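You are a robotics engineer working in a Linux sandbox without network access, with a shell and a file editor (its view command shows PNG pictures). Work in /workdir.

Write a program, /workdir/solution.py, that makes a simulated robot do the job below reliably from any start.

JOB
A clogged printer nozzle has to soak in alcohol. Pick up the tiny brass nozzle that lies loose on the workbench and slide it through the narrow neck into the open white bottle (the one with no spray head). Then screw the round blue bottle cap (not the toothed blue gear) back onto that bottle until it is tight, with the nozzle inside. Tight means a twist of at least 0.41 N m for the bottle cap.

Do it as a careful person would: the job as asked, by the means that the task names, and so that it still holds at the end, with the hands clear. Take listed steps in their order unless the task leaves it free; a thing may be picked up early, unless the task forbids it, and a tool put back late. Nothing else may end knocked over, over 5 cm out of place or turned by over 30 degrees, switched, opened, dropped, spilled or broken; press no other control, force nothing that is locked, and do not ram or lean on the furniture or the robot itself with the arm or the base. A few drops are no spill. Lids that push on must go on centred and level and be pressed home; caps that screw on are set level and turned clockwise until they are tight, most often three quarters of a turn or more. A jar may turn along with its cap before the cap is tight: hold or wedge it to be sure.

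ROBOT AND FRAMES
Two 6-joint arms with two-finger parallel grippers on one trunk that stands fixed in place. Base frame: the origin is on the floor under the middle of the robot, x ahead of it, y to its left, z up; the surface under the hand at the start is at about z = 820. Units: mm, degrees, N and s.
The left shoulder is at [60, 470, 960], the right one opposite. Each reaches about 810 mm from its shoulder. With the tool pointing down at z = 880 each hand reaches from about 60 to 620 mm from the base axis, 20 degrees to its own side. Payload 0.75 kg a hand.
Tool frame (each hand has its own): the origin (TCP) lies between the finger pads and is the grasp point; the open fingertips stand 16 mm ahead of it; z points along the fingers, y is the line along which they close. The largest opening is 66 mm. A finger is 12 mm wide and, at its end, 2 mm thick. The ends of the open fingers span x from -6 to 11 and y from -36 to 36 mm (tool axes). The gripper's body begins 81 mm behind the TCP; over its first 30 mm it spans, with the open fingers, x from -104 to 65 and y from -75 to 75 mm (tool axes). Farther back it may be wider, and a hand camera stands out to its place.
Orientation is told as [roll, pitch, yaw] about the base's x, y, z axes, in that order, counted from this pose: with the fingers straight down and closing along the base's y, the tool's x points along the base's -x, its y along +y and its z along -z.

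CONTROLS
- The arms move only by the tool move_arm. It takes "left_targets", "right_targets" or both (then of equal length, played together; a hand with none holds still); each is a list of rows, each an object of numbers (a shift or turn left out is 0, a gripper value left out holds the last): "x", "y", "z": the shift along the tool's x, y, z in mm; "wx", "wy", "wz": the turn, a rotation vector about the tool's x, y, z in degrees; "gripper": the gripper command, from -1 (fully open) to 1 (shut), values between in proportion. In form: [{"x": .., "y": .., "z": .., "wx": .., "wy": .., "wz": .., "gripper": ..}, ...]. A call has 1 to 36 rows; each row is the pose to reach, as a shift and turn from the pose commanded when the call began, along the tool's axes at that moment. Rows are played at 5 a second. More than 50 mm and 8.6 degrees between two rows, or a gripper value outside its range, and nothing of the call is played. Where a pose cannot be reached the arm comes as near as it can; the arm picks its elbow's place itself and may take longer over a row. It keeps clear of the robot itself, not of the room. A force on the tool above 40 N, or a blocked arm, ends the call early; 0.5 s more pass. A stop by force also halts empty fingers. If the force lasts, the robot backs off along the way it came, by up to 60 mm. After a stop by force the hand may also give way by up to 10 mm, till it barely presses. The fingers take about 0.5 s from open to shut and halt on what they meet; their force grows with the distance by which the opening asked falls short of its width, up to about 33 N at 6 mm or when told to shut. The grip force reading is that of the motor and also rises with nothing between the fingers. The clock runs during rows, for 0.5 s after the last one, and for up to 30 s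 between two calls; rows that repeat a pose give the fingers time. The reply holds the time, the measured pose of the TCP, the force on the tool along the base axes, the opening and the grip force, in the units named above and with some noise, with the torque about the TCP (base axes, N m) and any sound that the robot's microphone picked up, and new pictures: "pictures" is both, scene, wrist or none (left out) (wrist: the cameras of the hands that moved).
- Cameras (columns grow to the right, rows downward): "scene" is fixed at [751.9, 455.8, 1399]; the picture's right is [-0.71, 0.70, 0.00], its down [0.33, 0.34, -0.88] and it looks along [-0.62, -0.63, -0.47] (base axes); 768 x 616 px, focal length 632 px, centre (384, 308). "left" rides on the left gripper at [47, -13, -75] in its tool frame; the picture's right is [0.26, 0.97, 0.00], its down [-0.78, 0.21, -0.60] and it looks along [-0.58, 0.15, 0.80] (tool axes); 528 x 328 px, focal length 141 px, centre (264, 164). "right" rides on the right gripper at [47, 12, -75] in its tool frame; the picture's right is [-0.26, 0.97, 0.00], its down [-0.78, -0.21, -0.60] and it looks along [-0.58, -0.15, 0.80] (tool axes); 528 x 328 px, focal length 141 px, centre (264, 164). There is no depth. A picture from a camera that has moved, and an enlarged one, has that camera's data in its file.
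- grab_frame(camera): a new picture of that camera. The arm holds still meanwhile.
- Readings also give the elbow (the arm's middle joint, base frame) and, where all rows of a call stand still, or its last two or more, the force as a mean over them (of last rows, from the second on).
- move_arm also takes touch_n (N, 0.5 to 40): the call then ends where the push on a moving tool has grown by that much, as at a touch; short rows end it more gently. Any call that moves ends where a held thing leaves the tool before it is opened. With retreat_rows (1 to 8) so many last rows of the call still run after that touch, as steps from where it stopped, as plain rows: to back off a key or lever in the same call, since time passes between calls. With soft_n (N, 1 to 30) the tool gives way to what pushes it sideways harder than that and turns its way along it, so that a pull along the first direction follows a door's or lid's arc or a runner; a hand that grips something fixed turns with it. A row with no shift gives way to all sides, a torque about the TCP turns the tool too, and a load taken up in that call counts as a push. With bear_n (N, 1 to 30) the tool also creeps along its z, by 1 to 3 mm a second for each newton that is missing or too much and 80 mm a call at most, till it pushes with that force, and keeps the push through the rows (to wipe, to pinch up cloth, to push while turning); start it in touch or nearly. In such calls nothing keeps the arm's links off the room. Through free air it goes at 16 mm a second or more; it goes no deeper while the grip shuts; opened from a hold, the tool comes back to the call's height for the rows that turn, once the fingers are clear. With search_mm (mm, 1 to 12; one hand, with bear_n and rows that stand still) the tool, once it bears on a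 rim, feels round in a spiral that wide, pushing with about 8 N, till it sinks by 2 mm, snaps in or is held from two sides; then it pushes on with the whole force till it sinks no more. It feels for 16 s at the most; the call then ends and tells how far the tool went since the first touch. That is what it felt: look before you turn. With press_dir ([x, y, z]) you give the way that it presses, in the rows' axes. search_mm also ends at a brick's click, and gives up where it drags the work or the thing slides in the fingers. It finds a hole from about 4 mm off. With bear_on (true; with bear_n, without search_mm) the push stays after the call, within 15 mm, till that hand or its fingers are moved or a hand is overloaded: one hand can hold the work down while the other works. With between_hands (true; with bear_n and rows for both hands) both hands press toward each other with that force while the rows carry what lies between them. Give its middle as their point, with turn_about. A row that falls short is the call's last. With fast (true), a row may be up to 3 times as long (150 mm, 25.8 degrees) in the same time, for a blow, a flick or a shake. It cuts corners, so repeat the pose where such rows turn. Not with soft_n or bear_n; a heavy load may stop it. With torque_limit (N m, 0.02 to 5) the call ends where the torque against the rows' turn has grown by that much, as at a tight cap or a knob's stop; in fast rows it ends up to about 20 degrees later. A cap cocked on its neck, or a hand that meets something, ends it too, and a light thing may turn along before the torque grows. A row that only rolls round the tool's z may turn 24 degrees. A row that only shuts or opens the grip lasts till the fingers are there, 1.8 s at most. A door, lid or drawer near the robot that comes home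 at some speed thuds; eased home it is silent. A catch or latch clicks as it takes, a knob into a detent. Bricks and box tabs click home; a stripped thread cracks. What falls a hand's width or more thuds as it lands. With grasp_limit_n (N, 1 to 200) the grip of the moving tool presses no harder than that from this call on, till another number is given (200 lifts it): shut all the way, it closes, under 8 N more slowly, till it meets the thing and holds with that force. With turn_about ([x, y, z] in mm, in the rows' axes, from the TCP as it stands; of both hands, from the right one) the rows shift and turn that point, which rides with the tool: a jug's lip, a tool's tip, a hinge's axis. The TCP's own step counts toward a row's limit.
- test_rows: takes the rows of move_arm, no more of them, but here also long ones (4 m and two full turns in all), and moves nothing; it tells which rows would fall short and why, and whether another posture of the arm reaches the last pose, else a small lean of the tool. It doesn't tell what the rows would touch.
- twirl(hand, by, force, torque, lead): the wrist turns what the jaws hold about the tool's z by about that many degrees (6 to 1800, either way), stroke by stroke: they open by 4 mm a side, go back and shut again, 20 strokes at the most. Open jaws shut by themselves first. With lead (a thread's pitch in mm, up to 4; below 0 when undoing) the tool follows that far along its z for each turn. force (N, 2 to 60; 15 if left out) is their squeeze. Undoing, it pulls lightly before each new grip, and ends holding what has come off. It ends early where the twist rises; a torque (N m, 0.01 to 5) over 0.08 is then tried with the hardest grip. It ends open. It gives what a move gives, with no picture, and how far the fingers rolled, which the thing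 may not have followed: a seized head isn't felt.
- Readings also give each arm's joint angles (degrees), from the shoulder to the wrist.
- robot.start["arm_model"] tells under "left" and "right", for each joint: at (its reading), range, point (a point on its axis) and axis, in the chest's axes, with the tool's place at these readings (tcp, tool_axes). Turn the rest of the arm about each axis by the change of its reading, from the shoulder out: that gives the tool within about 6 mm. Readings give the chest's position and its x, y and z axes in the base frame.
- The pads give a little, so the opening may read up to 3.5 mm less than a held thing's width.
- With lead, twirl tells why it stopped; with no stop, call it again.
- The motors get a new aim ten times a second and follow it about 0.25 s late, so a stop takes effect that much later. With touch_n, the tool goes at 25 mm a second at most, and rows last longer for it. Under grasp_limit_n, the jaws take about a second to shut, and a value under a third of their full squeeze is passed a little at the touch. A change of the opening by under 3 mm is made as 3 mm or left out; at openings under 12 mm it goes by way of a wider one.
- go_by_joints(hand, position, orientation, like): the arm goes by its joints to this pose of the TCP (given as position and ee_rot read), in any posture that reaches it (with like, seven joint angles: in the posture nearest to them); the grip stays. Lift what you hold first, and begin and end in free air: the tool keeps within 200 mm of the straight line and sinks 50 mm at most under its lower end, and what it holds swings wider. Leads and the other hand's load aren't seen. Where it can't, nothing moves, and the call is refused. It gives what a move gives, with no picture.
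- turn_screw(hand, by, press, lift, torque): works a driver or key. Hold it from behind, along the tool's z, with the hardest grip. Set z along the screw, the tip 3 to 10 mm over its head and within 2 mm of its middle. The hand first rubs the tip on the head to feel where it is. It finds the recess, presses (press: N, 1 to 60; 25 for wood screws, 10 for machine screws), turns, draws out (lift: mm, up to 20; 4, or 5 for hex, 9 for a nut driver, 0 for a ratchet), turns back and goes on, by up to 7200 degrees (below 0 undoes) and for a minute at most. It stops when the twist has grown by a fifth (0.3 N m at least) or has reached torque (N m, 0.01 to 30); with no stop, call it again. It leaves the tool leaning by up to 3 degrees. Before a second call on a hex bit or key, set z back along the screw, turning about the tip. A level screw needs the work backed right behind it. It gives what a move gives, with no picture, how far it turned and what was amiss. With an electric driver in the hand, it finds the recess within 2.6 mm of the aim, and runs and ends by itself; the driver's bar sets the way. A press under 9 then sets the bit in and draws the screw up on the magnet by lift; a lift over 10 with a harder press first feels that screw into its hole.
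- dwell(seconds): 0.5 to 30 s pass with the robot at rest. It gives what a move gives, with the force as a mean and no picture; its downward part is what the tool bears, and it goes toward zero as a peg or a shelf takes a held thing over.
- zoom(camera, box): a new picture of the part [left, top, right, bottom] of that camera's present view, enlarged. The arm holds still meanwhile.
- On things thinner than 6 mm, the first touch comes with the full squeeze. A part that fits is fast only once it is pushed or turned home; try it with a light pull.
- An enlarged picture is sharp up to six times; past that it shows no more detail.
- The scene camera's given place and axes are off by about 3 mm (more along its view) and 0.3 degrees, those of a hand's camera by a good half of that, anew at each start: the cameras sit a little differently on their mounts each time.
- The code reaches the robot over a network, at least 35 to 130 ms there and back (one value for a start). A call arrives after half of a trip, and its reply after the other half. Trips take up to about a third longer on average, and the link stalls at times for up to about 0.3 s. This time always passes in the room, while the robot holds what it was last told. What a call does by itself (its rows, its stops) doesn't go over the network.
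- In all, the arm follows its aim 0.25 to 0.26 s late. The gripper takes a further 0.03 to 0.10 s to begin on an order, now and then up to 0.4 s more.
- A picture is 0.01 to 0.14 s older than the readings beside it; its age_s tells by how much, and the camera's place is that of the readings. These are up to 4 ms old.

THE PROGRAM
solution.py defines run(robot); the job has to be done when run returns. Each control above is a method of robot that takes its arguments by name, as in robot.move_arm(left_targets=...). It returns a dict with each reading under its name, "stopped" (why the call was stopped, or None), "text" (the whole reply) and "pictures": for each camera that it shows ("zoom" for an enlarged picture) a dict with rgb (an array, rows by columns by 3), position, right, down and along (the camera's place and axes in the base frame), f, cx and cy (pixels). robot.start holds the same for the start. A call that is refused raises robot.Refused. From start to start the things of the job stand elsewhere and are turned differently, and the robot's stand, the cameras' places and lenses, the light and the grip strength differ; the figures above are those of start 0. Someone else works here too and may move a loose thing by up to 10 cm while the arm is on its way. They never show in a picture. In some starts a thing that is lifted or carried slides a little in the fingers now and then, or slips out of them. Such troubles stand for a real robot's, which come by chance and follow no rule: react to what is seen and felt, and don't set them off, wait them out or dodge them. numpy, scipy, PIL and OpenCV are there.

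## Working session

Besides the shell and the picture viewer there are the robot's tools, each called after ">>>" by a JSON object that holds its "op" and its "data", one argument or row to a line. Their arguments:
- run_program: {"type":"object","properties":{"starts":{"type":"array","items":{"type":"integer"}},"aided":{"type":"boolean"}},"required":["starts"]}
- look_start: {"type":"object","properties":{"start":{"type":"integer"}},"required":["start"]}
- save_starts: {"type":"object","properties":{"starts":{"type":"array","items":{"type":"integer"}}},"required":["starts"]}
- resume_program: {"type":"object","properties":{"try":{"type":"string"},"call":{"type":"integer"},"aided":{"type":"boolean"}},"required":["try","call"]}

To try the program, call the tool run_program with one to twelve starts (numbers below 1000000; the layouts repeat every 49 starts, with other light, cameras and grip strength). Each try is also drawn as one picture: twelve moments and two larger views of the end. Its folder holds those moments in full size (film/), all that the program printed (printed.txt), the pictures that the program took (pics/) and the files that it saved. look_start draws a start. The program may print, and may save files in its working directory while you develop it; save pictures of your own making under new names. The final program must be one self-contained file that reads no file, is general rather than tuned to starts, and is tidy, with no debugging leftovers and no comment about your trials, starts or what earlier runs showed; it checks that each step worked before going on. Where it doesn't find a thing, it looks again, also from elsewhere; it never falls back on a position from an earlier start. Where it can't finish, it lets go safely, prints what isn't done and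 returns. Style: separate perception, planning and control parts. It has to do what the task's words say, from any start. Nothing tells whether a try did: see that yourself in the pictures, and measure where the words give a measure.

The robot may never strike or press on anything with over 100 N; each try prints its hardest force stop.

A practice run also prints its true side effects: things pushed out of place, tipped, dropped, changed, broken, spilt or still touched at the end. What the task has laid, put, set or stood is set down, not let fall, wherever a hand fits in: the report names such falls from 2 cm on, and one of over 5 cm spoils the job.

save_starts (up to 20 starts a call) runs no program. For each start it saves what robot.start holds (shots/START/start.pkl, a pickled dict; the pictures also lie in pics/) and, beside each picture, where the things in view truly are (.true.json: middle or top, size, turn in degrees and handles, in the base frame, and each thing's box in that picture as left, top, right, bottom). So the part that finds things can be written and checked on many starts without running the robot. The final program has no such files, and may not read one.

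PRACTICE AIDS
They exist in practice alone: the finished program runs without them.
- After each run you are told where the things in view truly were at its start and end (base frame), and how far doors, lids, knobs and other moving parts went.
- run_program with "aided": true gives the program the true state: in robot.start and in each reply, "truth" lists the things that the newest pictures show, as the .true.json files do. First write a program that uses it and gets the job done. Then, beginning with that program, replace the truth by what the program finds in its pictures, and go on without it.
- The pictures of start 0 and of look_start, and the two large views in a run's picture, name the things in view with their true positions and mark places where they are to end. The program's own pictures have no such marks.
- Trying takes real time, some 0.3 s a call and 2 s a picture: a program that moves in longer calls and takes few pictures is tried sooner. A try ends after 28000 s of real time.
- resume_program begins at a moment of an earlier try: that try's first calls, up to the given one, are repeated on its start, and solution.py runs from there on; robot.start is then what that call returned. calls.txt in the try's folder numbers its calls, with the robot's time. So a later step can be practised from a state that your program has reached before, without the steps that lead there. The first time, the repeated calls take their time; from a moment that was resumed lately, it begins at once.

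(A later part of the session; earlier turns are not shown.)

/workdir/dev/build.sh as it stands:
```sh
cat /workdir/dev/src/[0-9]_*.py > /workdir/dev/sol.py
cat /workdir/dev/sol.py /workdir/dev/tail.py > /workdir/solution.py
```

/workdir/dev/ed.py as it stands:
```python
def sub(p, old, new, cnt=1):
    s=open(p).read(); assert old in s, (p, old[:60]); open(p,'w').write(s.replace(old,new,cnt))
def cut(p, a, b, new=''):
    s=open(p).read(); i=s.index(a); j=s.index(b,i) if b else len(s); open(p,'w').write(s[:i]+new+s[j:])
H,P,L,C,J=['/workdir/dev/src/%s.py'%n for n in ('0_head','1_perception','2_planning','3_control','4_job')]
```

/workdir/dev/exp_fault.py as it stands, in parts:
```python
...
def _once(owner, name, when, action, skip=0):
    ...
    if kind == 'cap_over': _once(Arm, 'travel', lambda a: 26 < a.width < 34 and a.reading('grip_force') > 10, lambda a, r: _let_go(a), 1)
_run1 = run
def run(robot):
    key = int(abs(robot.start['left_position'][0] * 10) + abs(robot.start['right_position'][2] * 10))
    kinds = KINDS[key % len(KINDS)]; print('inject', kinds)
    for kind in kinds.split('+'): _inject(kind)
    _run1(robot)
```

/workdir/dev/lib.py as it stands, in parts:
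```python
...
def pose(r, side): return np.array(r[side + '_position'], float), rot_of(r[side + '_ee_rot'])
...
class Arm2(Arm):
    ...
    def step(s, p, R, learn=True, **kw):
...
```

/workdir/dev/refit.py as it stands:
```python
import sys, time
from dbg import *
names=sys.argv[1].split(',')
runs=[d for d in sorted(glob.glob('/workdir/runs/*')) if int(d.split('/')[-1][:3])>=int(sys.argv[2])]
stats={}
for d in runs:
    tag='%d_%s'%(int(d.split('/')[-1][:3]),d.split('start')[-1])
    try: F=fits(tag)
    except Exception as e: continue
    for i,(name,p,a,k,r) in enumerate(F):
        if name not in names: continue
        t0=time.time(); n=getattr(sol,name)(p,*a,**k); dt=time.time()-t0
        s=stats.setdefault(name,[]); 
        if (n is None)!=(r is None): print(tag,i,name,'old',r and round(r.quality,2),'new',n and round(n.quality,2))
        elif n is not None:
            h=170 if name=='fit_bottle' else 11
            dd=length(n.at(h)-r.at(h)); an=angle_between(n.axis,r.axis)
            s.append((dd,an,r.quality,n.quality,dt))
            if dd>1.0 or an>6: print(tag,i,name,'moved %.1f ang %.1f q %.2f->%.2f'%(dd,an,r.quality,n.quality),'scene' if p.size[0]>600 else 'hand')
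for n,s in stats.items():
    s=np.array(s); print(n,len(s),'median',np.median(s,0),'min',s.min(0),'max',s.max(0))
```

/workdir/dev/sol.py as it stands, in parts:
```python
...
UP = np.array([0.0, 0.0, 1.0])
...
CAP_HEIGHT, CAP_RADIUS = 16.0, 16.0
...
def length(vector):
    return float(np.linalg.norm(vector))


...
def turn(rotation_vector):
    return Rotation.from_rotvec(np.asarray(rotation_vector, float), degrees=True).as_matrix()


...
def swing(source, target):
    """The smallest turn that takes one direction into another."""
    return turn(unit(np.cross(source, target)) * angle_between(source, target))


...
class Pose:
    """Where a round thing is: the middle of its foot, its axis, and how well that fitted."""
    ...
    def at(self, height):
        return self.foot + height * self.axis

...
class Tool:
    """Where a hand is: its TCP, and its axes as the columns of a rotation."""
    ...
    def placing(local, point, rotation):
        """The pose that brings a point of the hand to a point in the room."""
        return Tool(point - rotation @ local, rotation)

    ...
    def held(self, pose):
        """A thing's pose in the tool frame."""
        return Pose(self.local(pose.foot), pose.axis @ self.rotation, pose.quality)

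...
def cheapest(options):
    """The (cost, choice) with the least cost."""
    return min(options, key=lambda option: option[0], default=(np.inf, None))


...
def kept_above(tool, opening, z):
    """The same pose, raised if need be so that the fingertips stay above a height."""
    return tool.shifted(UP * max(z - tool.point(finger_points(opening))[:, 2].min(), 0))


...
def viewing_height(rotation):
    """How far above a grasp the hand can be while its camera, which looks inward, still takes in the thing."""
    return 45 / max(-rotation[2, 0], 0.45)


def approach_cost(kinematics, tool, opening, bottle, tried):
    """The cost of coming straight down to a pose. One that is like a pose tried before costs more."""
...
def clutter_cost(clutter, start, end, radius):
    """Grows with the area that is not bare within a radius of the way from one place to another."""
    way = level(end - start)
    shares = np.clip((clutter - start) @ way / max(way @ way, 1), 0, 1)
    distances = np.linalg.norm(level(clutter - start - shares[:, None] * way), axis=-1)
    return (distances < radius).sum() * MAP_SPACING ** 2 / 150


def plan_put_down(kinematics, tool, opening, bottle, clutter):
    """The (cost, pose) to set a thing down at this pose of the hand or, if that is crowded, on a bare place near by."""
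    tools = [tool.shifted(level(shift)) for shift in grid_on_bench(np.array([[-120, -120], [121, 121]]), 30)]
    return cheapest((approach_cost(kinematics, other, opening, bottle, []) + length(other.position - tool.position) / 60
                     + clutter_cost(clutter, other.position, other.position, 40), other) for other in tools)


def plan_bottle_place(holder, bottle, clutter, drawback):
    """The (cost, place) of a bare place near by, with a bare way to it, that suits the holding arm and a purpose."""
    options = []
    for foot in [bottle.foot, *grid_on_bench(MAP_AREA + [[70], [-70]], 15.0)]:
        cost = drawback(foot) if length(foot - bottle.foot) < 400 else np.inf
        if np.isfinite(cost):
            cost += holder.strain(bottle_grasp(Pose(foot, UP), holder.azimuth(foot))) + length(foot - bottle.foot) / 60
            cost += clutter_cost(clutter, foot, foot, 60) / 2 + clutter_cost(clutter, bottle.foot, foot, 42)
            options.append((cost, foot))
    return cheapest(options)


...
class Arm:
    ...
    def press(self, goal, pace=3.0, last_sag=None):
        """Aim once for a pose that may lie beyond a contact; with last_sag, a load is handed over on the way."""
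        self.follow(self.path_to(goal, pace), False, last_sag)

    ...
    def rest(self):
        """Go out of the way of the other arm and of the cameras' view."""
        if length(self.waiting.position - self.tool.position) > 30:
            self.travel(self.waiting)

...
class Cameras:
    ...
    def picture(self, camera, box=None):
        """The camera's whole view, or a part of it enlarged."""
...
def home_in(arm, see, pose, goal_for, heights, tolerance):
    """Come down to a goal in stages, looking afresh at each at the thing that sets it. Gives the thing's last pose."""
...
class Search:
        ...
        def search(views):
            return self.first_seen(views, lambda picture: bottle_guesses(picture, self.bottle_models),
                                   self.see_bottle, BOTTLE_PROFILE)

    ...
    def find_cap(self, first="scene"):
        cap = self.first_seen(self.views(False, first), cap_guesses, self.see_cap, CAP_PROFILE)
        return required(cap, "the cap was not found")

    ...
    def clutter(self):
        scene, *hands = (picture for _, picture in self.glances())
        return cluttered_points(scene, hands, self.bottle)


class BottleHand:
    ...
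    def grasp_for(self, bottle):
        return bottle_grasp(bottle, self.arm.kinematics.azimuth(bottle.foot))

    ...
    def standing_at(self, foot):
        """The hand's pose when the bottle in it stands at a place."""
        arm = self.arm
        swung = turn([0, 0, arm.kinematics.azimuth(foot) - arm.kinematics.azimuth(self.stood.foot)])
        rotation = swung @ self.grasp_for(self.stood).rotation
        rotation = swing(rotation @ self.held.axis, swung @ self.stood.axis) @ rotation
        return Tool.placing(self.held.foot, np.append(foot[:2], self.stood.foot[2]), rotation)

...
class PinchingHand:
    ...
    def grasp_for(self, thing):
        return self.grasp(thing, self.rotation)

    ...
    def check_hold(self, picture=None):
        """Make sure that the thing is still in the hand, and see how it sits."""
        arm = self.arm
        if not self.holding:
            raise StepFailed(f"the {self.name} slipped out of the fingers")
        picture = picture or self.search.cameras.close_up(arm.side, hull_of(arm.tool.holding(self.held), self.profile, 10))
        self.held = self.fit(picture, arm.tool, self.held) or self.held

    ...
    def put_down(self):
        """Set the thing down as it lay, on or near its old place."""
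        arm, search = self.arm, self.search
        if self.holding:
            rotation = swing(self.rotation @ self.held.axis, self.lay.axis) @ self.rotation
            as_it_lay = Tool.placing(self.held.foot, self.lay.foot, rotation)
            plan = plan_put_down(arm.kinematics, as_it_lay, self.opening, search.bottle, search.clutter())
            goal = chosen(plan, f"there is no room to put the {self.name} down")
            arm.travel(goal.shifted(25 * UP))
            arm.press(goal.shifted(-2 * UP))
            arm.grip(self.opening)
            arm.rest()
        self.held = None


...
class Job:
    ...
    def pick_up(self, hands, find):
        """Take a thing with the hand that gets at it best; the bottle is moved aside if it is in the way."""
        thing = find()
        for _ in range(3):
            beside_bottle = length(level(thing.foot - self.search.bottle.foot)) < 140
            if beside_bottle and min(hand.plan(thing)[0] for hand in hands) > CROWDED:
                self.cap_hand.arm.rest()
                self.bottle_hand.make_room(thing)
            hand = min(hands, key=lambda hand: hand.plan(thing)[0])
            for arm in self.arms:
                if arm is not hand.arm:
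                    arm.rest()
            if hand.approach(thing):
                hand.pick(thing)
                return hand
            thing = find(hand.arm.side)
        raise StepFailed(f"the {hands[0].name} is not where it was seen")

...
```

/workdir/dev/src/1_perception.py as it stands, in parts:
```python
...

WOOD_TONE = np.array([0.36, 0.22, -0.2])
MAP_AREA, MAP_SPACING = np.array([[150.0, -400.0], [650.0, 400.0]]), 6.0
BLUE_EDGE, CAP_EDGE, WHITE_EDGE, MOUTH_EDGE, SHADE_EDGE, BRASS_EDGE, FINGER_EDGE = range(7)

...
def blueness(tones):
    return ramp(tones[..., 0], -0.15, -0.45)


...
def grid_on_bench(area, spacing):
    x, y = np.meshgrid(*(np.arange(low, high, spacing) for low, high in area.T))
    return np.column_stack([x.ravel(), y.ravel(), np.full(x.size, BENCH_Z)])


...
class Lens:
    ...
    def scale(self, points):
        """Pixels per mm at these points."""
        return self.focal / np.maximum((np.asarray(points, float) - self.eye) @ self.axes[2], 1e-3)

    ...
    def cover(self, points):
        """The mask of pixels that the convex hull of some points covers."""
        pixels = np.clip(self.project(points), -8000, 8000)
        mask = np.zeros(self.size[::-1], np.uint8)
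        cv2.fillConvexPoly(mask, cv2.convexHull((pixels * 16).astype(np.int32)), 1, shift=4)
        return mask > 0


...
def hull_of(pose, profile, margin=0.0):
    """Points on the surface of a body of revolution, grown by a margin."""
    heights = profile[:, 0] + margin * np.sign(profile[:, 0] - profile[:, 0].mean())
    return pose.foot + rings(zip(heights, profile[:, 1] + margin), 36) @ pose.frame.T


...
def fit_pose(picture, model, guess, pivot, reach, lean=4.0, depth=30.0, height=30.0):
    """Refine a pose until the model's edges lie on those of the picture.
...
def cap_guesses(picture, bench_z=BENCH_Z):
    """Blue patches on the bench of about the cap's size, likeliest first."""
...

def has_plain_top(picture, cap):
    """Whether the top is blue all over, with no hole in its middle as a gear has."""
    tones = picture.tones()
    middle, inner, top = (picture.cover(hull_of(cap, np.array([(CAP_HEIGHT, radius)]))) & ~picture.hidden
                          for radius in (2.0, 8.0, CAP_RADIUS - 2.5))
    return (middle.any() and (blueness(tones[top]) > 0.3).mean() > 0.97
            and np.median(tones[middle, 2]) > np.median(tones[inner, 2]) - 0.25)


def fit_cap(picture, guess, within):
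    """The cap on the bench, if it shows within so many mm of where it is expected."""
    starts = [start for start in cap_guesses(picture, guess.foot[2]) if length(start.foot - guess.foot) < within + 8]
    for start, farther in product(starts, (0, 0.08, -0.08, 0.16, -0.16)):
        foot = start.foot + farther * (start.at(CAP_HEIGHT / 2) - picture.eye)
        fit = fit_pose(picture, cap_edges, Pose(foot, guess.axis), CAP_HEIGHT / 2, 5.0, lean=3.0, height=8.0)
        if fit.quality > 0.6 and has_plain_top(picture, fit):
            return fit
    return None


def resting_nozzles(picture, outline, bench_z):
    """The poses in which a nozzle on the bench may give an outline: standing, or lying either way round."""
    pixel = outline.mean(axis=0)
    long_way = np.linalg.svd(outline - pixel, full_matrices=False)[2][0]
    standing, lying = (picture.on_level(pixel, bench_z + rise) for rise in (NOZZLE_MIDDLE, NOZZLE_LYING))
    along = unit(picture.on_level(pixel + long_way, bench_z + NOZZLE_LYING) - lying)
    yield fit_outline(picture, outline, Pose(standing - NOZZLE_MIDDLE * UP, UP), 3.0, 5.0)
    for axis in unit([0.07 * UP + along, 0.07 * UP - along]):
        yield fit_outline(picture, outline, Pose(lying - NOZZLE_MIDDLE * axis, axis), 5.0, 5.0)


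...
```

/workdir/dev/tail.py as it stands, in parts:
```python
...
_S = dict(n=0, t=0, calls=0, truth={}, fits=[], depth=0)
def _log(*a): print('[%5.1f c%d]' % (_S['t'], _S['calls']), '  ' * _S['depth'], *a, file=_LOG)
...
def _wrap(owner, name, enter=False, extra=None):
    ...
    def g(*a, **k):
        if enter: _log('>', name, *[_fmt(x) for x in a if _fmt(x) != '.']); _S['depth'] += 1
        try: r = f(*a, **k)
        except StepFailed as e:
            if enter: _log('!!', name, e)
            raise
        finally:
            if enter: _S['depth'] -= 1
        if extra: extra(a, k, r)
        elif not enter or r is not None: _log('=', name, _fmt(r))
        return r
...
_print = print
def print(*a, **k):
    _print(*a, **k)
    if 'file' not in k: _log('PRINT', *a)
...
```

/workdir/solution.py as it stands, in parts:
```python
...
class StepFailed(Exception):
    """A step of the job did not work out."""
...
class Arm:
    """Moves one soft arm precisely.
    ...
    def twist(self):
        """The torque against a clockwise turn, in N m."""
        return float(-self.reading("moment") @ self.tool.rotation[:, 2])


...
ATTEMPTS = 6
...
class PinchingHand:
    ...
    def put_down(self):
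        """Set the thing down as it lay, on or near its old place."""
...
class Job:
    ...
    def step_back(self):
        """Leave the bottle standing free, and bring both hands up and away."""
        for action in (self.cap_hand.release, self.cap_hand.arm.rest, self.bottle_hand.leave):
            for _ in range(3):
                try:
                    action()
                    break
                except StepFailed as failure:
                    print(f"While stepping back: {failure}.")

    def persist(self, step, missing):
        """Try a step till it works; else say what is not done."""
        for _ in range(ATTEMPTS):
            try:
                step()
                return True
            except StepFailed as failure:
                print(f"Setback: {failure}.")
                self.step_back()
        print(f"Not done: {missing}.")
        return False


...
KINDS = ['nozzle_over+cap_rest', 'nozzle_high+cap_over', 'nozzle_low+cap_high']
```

```bash
cd /workdir && sed -n 100,185p runs/031_start67/log.txt | cut -c1-200
```

```text
[ 81.5 c67]            slid False Pose([110.7  -0.2   3.6] [-57.1  -0.   -5. ] q0.85)
[ 81.5 c67]        > set_down
[ 84.3 c68]            move l to [389.6  61.8 923.8] err [-0.1 -0.2  1.4] rot 0.3 w 61.3 q [ 52.  24. 126.   2. -53.  -3.]
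[ 87.0 c70]            grip l 66.0 -> 65.9 force 0.1
[ 87.0 c71]             TRUE alcohol bottle [387.0, 71.0, 909.0] 0 92.0
[ 87.0 c71]          = fit_bottle #25 hand Pose([386.   72.2 815.1] [-0.3 -3.  57.2] q0.83) moved [1.  1.7 0.1]
[ 87.0 c71]        > leave
[ 88.8 c72]            grip l 66.0 -> 65.9 force 0.0
[ 92.8 c73]            move l to [ 388.7   60.6 1015. ] err [-1.  -0.2 -1.3] rot 0.1 w 65.9 q [ 52.  10. 124.   2. -37.  -4.]
[ 94.5 c74]            move l to [ 349.9  106.5 1013.7] err [-0.6 -1.1  2.5] rot 0.5 w 65.9 q [ 52.   1. 137.   2. -41.  -4.]
[ 96.5 c75]            move l to [ 349.3  105.4 1096.7] err [-2.5  0.6  0.2] rot 0.5 w 65.9 q [ 52. -11. 130.   4. -22.  -6.]
[103.3 c79]            move l to [ 335.8  380.4 1125. ] err [-0.6  1.1  1.9] rot 0.3 w 65.9 q [ 18. -16.  94.  -0.  96.  -0.]
[103.3 c79]        > find_bottle
[103.3 c80]          = fit_bottle #26 scene Pose([394.4  70.1 813. ] [ 0.2 -0.2 57.3] q0.87) moved [10.2 -6.2 -7. ]
[103.3 c80]      = plan (0.29, R[z[  4.7   8.7 -56.4] x[26.9 49.6 10. ]])
[103.3 c80]      = plan (4.79, R[z[  9.3  17.2 -53.8] x[25.7 47.3 19.6]])
[103.3 c80]      > approach Pose([262.2 161.7 824.6] [-27.3 -50.4  -0. ] q0.00)
[103.3 c80]        = plan (0.29, R[z[  4.7   8.7 -56.4] x[26.9 49.6 10. ]])
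[105.5 c81]          grip l 32.0 -> 32.0 force 0.0
[111.2 c83]        > confirm_bottle
[111.2 c84]          = fit_bottle #27 scene Pose([394.   70.4 812.7] [ 0.6 -0.4 57.3] q0.52) moved [12.6 -6.  -7.3]
[115.8 c85]          move l to [254.4 147.3 938. ] err [ 0.1 -0.3 -0.3] rot 0.4 w 32.0 q [ 63.  11. 100.  -8.  74. -52.]
[115.8 c86]        = fit_nozzle #28 hand Pose([271.8 162.5 819.6] [-35.7 -44.7   3.2] q0.90) moved [ 8.5  1.6 -4.5]
[115.8 c86]      = approach .
[115.8 c86]      > pick Pose([262.2 161.7 824.6] [-27.3 -50.4  -0. ] q0.00)
[115.8 c87]        = fit_nozzle #29 hand Pose([271.9 162.2 820.1] [-35.6 -44.8   2.1] q0.93) moved [ 8.6  1.2 -4.2]
[118.7 c88]          move l to [261.7 149.4 884. ] err [ 0.6  0.4 -0.6] rot 0.2 w 32.0 q [ 63.  15. 106. -10.  64. -61.]
[118.7 c89]        = fit_nozzle #30 hand Pose([270.3 160.1 817.9] [-35.6 -44.7   3.8] q0.83) moved [-1.7 -2.1 -1.9]
[120.7 c90]          move l to [260.1 147.3 854.2] err [-0.8 -0.9 -0.1] rot 0.3 w 32.0 q [ 63.  18. 108. -11.  59. -60.]
[120.7 c91]        = fit_nozzle #31 hand Pose([270.5 159.2 818.7] [-35.9 -44.4   4.7] q0.85) moved [ 0.2 -0.9  0.8]
[123.0 c92]          move l to [260.2 146.5 841.1] err [-0.  -0.4  0.9] rot 0.3 w 32.0 q [ 63.  19. 108. -11.  56. -60.]
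[123.0 c93]        = fit_nozzle #32 hand Pose([270.1 158.6 818.2] [-36.3 -44.1   4.6] q0.79) moved [-0.5 -0.6 -0.5]
[126.3 c95]          move l to [259.7 145.9 832.6] err [ 0.2 -0.8  2.2] rot 0.4 w 32.6 q [ 63.  20. 109. -11.  55. -60.]
[126.3 c96]        = fit_nozzle #33 hand Pose([270.3 158.2 817.9] [-36.2 -44.1   5.2] q0.79) moved [ 0.3 -0.4 -0.2]
[129.3 c98]          move l to [260.  145.6 832.4] err [-0.1 -0.4  2.5] rot 0.2 w 32.5 q [ 63.  20. 109. -11.  55. -60.]
[129.3 c99]        = fit_nozzle #34 hand Pose([270.3 158.1 817.7] [-36.4 -44.1   4.3] q0.80) moved [-0.  -0.  -0.3]
[132.2 c101]          move l to [259.9 145.5 832. ] err [ 0.2 -0.4  2.8] rot 0.3 w 32.8 q [ 63.  20. 109. -11.  55. -60.]
[132.2 c102]        = fit_nozzle #35 hand Pose([270.5 158.3 818.1] [-36.4 -44.1   4.1] q0.80) moved [0.1 0.2 0.4]
[135.1 c104]          move l to [260.1 145.7 832.4] err [ 0.1 -0.7  2.5] rot 0.3 w 33.0 q [ 63.  20. 109. -11.  55. -60.]
[135.1 c105]        = fit_nozzle #36 hand Pose([270.4 158.3 818.2] [-36.3 -44.2   4. ] q0.82) moved [-0.  -0.1  0.1]
[138.0 c107]          move l to [260.  145.6 832.5] err [ 0.2 -0.5  2.4] rot 0.3 w 32.8 q [ 63.  20. 109. -11.  55. -60.]
[138.0 c108]        = fit_nozzle #37 hand Pose([270.6 158.4 818.2] [-36.4 -44.    4.6] q0.80) moved [0.1 0.1 0. ]
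[139.4 c109]           TEXT stopped in row 1 (left hand): the force on the tool passed its limit at 54 N (the readings are from after the stop); the commanded pose is now the measured one
[139.4 c109]          grip l 0 -> 29.3 force 0.1
[140.6 c110]          grip l 32.0 -> 32.3 force 0.1
[140.6 c110]        !! pick the fingers missed the nozzle
[140.6 c110]      !! pick_up the fingers missed the nozzle
[140.6 c110]    !! put_nozzle_in the fingers missed the nozzle
[140.6 c110]  PRINT Setback: the fingers missed the nozzle.
[140.6 c110]  > step_back
[140.6 c110]    > release
[140.6 c110]    > leave
[143.9 c111]        move l to [ 256.6  148.2 1051.6] err [ 0.9 -2.6 -5. ] rot 1.0 w 32.3 q [ 63.   7.  84.  -9.  94. -66.]
[152.6 c115]        move l to [ 335.8  380.4 1125. ] err [-1.4 -0.7  1.1] rot 0.4 w 32.3 q [ 18. -16.  94.   0.  96.  -0.]
[152.6 c115]  > put_nozzle_in
[152.6 c115]    > find_bottle
[152.6 c116]         TRUE brass nozzle [257.0, 153.0, 824.0] 86 -21.0
[152.6 c116]      = fit_bottle #38 scene Pose([394.4  70.1 813.1] [ 0.2 -0.1 57.3] q0.87) moved [12.3 -5.8 -6.9]
[152.6 c116]    > pick_up (., .)
[152.6 c116]      > find_nozzle
[152.6 c118]        = fit_nozzle #39 scene Pose([262.3 165.1 820.8] [-19.9 -53.7   3. ] q0.83) moved [ 3.5 -0.4 -2.3]
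[152.6 c118]      = find_nozzle Pose([258.4 166.8 824.6] [-19.9 -53.7   0. ] q0.00)
[152.6 c118]      = plan (1.04, R[z[ -3.5  -9.3 -56.4] x[-19.6 -52.9  10. ]])
[152.6 c118]      = plan (5.26, R[z[  6.8  18.4 -53.8] x[-18.7 -50.5 -19.6]])
[152.6 c118]      > approach Pose([258.4 166.8 824.6] [-19.9 -53.7   0. ] q0.00)
[152.6 c118]        = plan (1.04, R[z[ -3.5  -9.3 -56.4] x[-19.6 -52.9  10. ]])
[155.6 c119]          grip l 32.0 -> 32.3 force 0.1
[161.4 c121]        > confirm_bottle
[161.4 c122]          = fit_bottle #40 scene Pose([394.4  70.2 813. ] [ 0.3 -0.2 57.3] q0.70) moved [12.  -5.7 -7. ]
[164.9 c123]          move l to [255.8 159.7 938. ] err [ 0.8  0.2 -0. ] rot 0.1 w 32.3 q [ 53.   3. 111.  10.  61. 119.]
[164.9 c124]        = fit_nozzle #41 hand Pose([264.4 169.6 819.9] [-22.6 -52.2   6.9] q0.93) moved [ 5.6  3.  -3.7]
[164.9 c124]      = approach .
[164.9 c124]      > pick Pose([258.4 166.8 824.6] [-19.9 -53.7   0. ] q0.00)
[164.9 c125]        = fit_nozzle #42 hand Pose([264.4 169.7 819.5] [-22.7 -52.4   5.3] q0.93) moved [ 5.7  3.1 -4.3]
[167.2 c126]          move l to [261.4 162.8 884.1] err [0.4 0.8 1.2] rot 0.2 w 32.3 q [ 52.   8. 116.  11.  52. 112.]
[167.2 c127]        = fit_nozzle #43 hand Pose([263.3 168.8 819.3] [-22.6 -52.5   4.4] q0.81) moved [-1.2 -0.9 -0.4]
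[169.3 c128]          move l to [260.3 161.8 855.7] err [-0.5  0.7 -0.3] rot 0.2 w 32.3 q [ 52.  11. 118.  12.  46. 111.]
[169.3 c129]        = fit_nozzle #44 hand Pose([263.2 168.2 818.8] [-22.7 -52.5   3.5] q0.81) moved [-0.1 -0.6 -0.6]
[171.6 c130]          move l to [260.2 161.2 841. ] err [ 0.1  0.8 -0.6] rot 0.2 w 32.3 q [ 52.  13. 119.  13.  44. 110.]
[171.6 c131]        = fit_nozzle #45 hand Pose([263.2 167.4 819.6] [-22.8 -52.4   3.8] q0.80) moved [-0.  -0.7  0.8]
[174.8 c133]          move l to [260.1 160.5 833.8] err [-0.4  1.2 -0. ] rot 0.2 w 32.3 q [ 52.  14. 119.  13.  43. 110.]
[174.8 c134]        = fit_nozzle #46 hand Pose([262.8 167.5 819.4] [-23.  -52.4   2.8] q0.78) moved [-0.4  0.1 -0.3]
[176.6 c135]          grip l 0 -> 7.7 force 33.7
[178.4 c136]          move l to [258.8 162.1 858.7] err [-0.4  0.5 -0.1] rot 0.3 w 7.7 q [ 52.  11. 118.  12.  48. 111.]
[178.4 c137]           TRUE brass nozzle [256.0, 156.0, 851.0] 84 -18.0
[178.4 c137]        = fit_held_nozzle #47 hand Pose([-10.7   0.8  11. ] [56.6 -1.8  8.7] q0.87)
```

```bash
cd /workdir && grep -n "INJECT\|PRINT\|TRUE bottle cap\|TRUE alco" runs/031_start59/log.txt | cut -c1-160 | tail -22; ls runs/031_start59 runs/031_start59/film
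```

```text
238:[219.2 c187]         TRUE bottle cap [331.0, -381.0, 1123.0] 8 -142.0
244:[229.0 c191]      INJECT let go right Tool([ 399.2 -137.6 1049.9] z[ -0.1  -0.1 -57.3])
250:[231.9 c194]  PRINT Setback: the cap slipped out of the fingers.
258:[246.6 c203]           TRUE alcohol bottle [398.0, -142.0, 909.0] 0 141.0
288:[301.8 c251]  PRINT Setback: the cap was not found.
315:[342.1 c292]  PRINT Setback: the cap was not found.
342:[385.0 c335]  PRINT Setback: the cap was not found.
369:[426.5 c377]  PRINT Setback: the cap was not found.
396:[469.1 c420]  PRINT Setback: the cap was not found.
400:[469.1 c420]  PRINT Not done: the cap is not on tight.
419:[490.1 c437]           TRUE alcohol bottle [398.0, -143.0, 909.0] 0 141.0
423:[496.8 c442]         TRUE alcohol bottle [396.0, -141.0, 909.0] 0 141.0
434:[506.3 c450]         TRUE alcohol bottle [394.0, -142.0, 909.0] 0 141.0
438:[513.4 c455]         TRUE alcohol bottle [394.0, -142.0, 923.0] 0 141.0
442:[515.7 c457]         TRUE alcohol bottle [409.0, -121.0, 920.0] 0 142.0
446:[518.0 c459]         TRUE alcohol bottle [428.0, -100.0, 923.0] 0 145.0
450:[520.2 c461]         TRUE alcohol bottle [441.0, -79.0, 923.0] 2 149.0
454:[522.5 c463]         TRUE alcohol bottle [461.0, -59.0, 924.0] 0 150.0
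458:[524.8 c465]         TRUE alcohol bottle [477.0, -38.0, 923.0] 1 153.0
462:[526.9 c467]         TRUE alcohol bottle [493.0, -16.0, 923.0] 2 151.0
466:[528.9 c469]         TRUE alcohol bottle [509.0, 4.0, 924.0] 0 153.0
472:[534.6 c473]         TRUE alcohol bottle [512.0, 5.0, 909.0] 0 154.0
runs/031_start59:
calls.txt
clutter142.png
film
film.png
fits.pkl
log.txt
pics
printed.txt
solution.py

runs/031_start59/film:
00_0s.png
01_37s.png
02_74s.png
03_122s.png
04_165s.png
05_243s.png
06_302s.png
07_362s.png
08_385s.png
09_427s.png
10_469s.png
11_550s.png
```

```bash
cd /workdir/dev && cp -r src src_bak_031 && python - <<'EOF'
from ed import *
sub(P,'''        """Pixels per mm at these points."""
        return self.focal / np.maximum((np.asarray(points, float) - self.eye) @ self.axes[2], 1e-3)''',
'''        """Pixels per mm at these points; nothing that matters is nearer than NEAREST."""
        return self.focal / np.maximum((np.asarray(points, float) - self.eye) @ self.axes[2], NEAREST)''')
sub(P,'''WOOD_TONE = np.array([0.36, 0.22, -0.2])
''','''WOOD_TONE = np.array([0.36, 0.22, -0.2])
NEAREST = 25.0
''')
cut(P,'def has_plain_top','def fit_cap','''def has_plain_top(picture, cap):
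    """Whether the top is evenly blue: a gear has a hole in its middle, an upturned cap a light rim round a hollow."""
    tones = picture.tones()
    middle, inner, top, whole = (picture.cover(hull_of(cap, np.array([(CAP_HEIGHT, radius)]))) & ~picture.hidden
                                 for radius in (2.0, 8.0, CAP_RADIUS - 2.5, CAP_RADIUS - 0.4))
    if not (middle.any() and (whole & ~top).any()):
        return False
    darkest, usual, lightest = np.percentile(tones[top, 2], [10, 50, 90])
    holed = np.median(tones[middle, 2]) < np.median(tones[inner, 2]) - 0.25
    hollow = np.percentile(tones[whole & ~top, 2], 70) > usual + 0.3 or lightest - darkest > 0.65
    return (blueness(tones[top]) > 0.3).mean() > 0.97 and not holed and not hollow


''')
cut(L,'def plan_put_down','def plan_bottle_place','''def plan_put_down(kinematics, held, rotation, lay, opening, bottle, clutter):
    """The (cost, pose) to set a held thing down as it lay: on its old place or, if that is crowded, near by."""
    rotation, options = swing(rotation @ held.axis, lay.axis) @ rotation, []
    for place in [lay.foot, *grid_on_bench(MAP_AREA + [[50], [-50]], 40.0)]:
        foot = np.append(place[:2], lay.foot[2])
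        cost = length(foot - lay.foot) / 60 + clutter_cost(clutter, foot, foot, 40)
        for spin in range(-135, 181, 45) if cost < 6 or not options else []:
            tool = kept_above(Tool.placing(held.foot, foot, turn(spin * UP) @ rotation), opening, foot[2] - 1)
            options.append((cost + abs(spin) / 90 + approach_cost(kinematics, tool, opening, bottle, []), tool))
    return cheapest(options)


''')
sub(J,'''            rotation = swing(self.rotation @ self.held.axis, self.lay.axis) @ self.rotation
            as_it_lay = Tool.placing(self.held.foot, self.lay.foot, rotation)
            plan = plan_put_down(arm.kinematics, as_it_lay, self.opening, search.bottle, search.clutter())
''','''            plan = plan_put_down(arm.kinematics, self.held, self.rotation, self.lay, self.opening,
                                 search.bottle, search.clutter())
''')
sub(J,'''        arm = self.arm
        thing = home_in(arm, self.see, thing, self.grasp_for, (viewing_height(self.rotation) / 2, 22, 8, 0), 1.2)
''','''        """Grip a thing and lift it. For a lying one, the last step may bring the fingertips onto the bench."""
        arm, last_step = self.arm, 0 if thing.upright else 4
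        heights = viewing_height(self.rotation) / 2, 22, 8, last_step
        thing = home_in(arm, self.see, thing, self.grasp_for, heights, 1.2)
        if last_step:
            arm.press(self.grasp_for(thing))
''')
sub(J,'''        cap_hand.arm.rest()
        plan = plan_capping_place''','''        cap_hand.arm.rest()
        if not cap_hand.seated:
            cap_hand.check_hold()
        plan = plan_capping_place''')
sub(J,'"the cap was not found"','"the cap was not found standing on the bench"')
EOF
./build.sh && python refit.py fit_cap 25 2>&1 | tail -50
```

```text
31_63 80 fit_cap old 0.98 new None
31_63 83 fit_cap moved 29.3 ang 0.1 q 0.91->0.71 hand
31_63 84 fit_cap moved 30.1 ang 0.3 q 0.91->0.72 hand
31_63 85 fit_cap moved 20.1 ang 0.4 q 0.94->0.72 hand
31_63 91 fit_cap old 1.0 new None
31_63 94 fit_cap old 0.63 new None
31_63 95 fit_cap old 0.89 new None
31_63 96 fit_cap old 0.96 new None
31_63 102 fit_cap old 0.96 new None
31_63 105 fit_cap moved 13.0 ang 1.4 q 0.64->0.89 hand
31_63 106 fit_cap moved 13.3 ang 1.2 q 0.64->0.90 hand
31_63 107 fit_cap old 0.78 new None
31_63 108 fit_cap old 0.62 new None
31_63 109 fit_cap old 0.63 new None
31_63 110 fit_cap old 0.61 new None
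31_63 114 fit_cap old 1.0 new None
31_63 117 fit_cap moved 28.7 ang 0.6 q 0.99->0.78 hand
31_63 118 fit_cap moved 28.7 ang 0.6 q 1.00->0.79 hand
31_63 119 fit_cap old 0.94 new None
31_63 120 fit_cap old 0.93 new None
31_63 121 fit_cap old 0.96 new None
31_63 122 fit_cap old 0.93 new None
31_67 86 fit_cap old 0.81 new None
31_67 88 fit_cap moved 29.7 ang 0.5 q 0.86->0.74 hand
31_67 89 fit_cap moved 30.2 ang 0.7 q 0.86->0.74 hand
31_67 91 fit_cap old 0.84 new None
31_67 95 fit_cap old 0.82 new None
31_67 97 fit_cap old 0.89 new None
31_67 98 fit_cap old 0.84 new None
31_67 99 fit_cap moved 19.5 ang 2.3 q 0.92->0.70 hand
31_67 103 fit_cap old 0.82 new None
31_67 105 fit_cap moved 28.6 ang 0.8 q 0.91->0.88 hand
31_67 106 fit_cap moved 28.7 ang 1.1 q 0.90->0.87 hand
31_67 107 fit_cap old 0.98 new None
31_67 111 fit_cap old 0.83 new None
31_67 114 fit_cap old 0.62 new None
fit_cap 382 median [0.   0.   0.94 0.94 0.07] min [0.   0.   0.64 0.65 0.05] max [30.23  2.33  1.    1.    0.27]
```

```bash
cd /workdir/dev && python - <<'EOF'
from ed import *
cut(P,'def fit_cap(','def resting_nozzles','''def fit_cap(picture, guess, within):
    """The cap standing on the bench, if it shows within so many mm of where it is expected."""
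    for start in cap_guesses(picture, guess.foot[2]):
        if length(start.foot - guess.foot) > within + 8:
            continue
        feet = start.foot + np.outer([0, 0.08, -0.08, 0.16, -0.16], start.at(CAP_HEIGHT / 2) - picture.eye)
        fits = (fit_pose(picture, cap_edges, Pose(foot, guess.axis), CAP_HEIGHT / 2, 5.0, lean=3.0, height=8.0)
                for foot in feet)
        fit = next((fit for fit in fits if fit.quality > 0.6), None)
        if fit and has_plain_top(picture, fit):
            return fit
    return None


''')
EOF
./build.sh && python refit.py fit_cap 18 2>&1 | grep -v "^31_6[37].*new None"
```

```text
22_12 30 fit_cap old None new 0.9
22_17 21 fit_cap moved 51.1 ang 1.3 q 0.75->0.75 hand
22_17 26 fit_cap old None new 0.79
23_0 20 fit_cap old None new 0.8
23_0 22 fit_cap old None new 0.88
23_11 44 fit_cap old None new 0.9
23_11 53 fit_cap old None new 0.88
23_11 62 fit_cap old None new 0.72
23_11 71 fit_cap old None new 0.81
23_11 80 fit_cap old None new 0.87
23_11 89 fit_cap old None new 0.71
23_4 22 fit_cap old None new 0.78
23_4 24 fit_cap old None new 0.65
23_5 21 fit_cap old None new 0.79
23_7 40 fit_cap old None new 0.97
24_10 27 fit_cap old None new 0.85
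24_10 28 fit_cap old None new 0.82
24_11 40 fit_cap moved 4.0 ang 1.4 q 0.83->0.98 hand
24_11 41 fit_cap moved 4.1 ang 1.2 q 0.81->0.92 hand
24_11 42 fit_cap old None new 0.76
24_11 44 fit_cap old None new 0.74
24_13 24 fit_cap moved 1.4 ang 2.3 q 0.85->0.98 hand
24_16 23 fit_cap moved 1.2 ang 0.4 q 0.71->0.84 hand
24_16 24 fit_cap old None new 0.74
24_16 26 fit_cap old None new 0.77
24_18 21 fit_cap moved 1.2 ang 2.1 q 0.77->0.75 scene
fit_cap 567 median [0.   0.   0.92 0.95 0.07] min [0.   0.   0.64 0.65 0.05] max [51.14  3.29  1.    1.    0.17]
```

```bash
cd /workdir/dev && python - <<'EOF'
from ed import *
sub(J,'''        """Try a step till it works; else say what is not done."""
        for _ in range(ATTEMPTS):
            try:
                step()
                return True
            except StepFailed as failure:''','''        """Try a step till it works; else say what is not done. Whatever goes wrong, the hands step back."""
        for _ in range(ATTEMPTS):
            try:
                step()
                return True
            except Exception as failure:''')
sub(J,'''                except StepFailed as failure:
                    print(f"While stepping back''','''                except Exception as failure:
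                    print(f"While stepping back''')
sub('tail.py','''            if enter: _log('!!', name, e)
            raise
''','''            if enter: _log('!!', name, e)
            raise
        except Exception:
            _log(_tb.format_exc()); _print('BUG in', name); raise
''')
sub('exp_fault.py','''_run1 = run''','''    rng = np.random.default_rng(_S['key'] + len(kind))
    def shifted(pose):
        d = turn([0, 0, rng.uniform(0, 360)]) @ [rng.uniform(30, 100), 0, 0]; _log('INJECT shift', kind, d); _print('shift', kind, d)
        return Pose(pose.foot + d, pose.axis)
    def shift_bottle(s, r):
        s = getattr(s, 'search', s); s.bottle = shifted(s.bottle); return r
    if kind == 'nozzle_moved': _once(Search, 'find_nozzle', lambda s: True, lambda s, r: shifted(r))
    if kind == 'cap_moved': _once(Search, 'find_cap', lambda s: True, lambda s, r: shifted(r))
    if kind == 'bottle_first': _once(Search, 'find_nozzle', lambda s: True, shift_bottle)
    if kind == 'bottle_drop': _once(PinchingHand, 'pick', lambda h: h.name == 'nozzle', shift_bottle)
    if kind == 'bottle_take': _once(PinchingHand, 'pick', lambda h: h.name == 'cap', shift_bottle)
    if kind == 'swung':
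        def fail(h, r):
            h.arm.rest(); h.put_down(); raise StepFailed('injected')
        _once(PinchingHand, 'pick', lambda h: h.name == 'cap', fail)
    if kind == 'cocked':
        def fail(a, r):
            _S['twist'] = 0.6; return r
        _once(Arm, 'roll', lambda a: True, fail, 2)
        old = Arm.twist.fget
        Arm.twist = property(lambda a: _S.pop('twist', None) or old(a))
_run1 = run''')
sub('exp_fault.py',"    kinds = KINDS","    _S['key'] = key; kinds = KINDS")
EOF
./build.sh; cat exp_fault.py >> ../solution.py; echo "KINDS = ['nozzle_moved+cap_moved+cocked','bottle_first+bottle_take+swung','bottle_drop+cap_moved+cocked', 'nozzle_moved+bottle_take+swung']" >> ../solution.py; python -c "import ast;ast.parse(open('../solution.py').read())"
```

```text
(no output)
```

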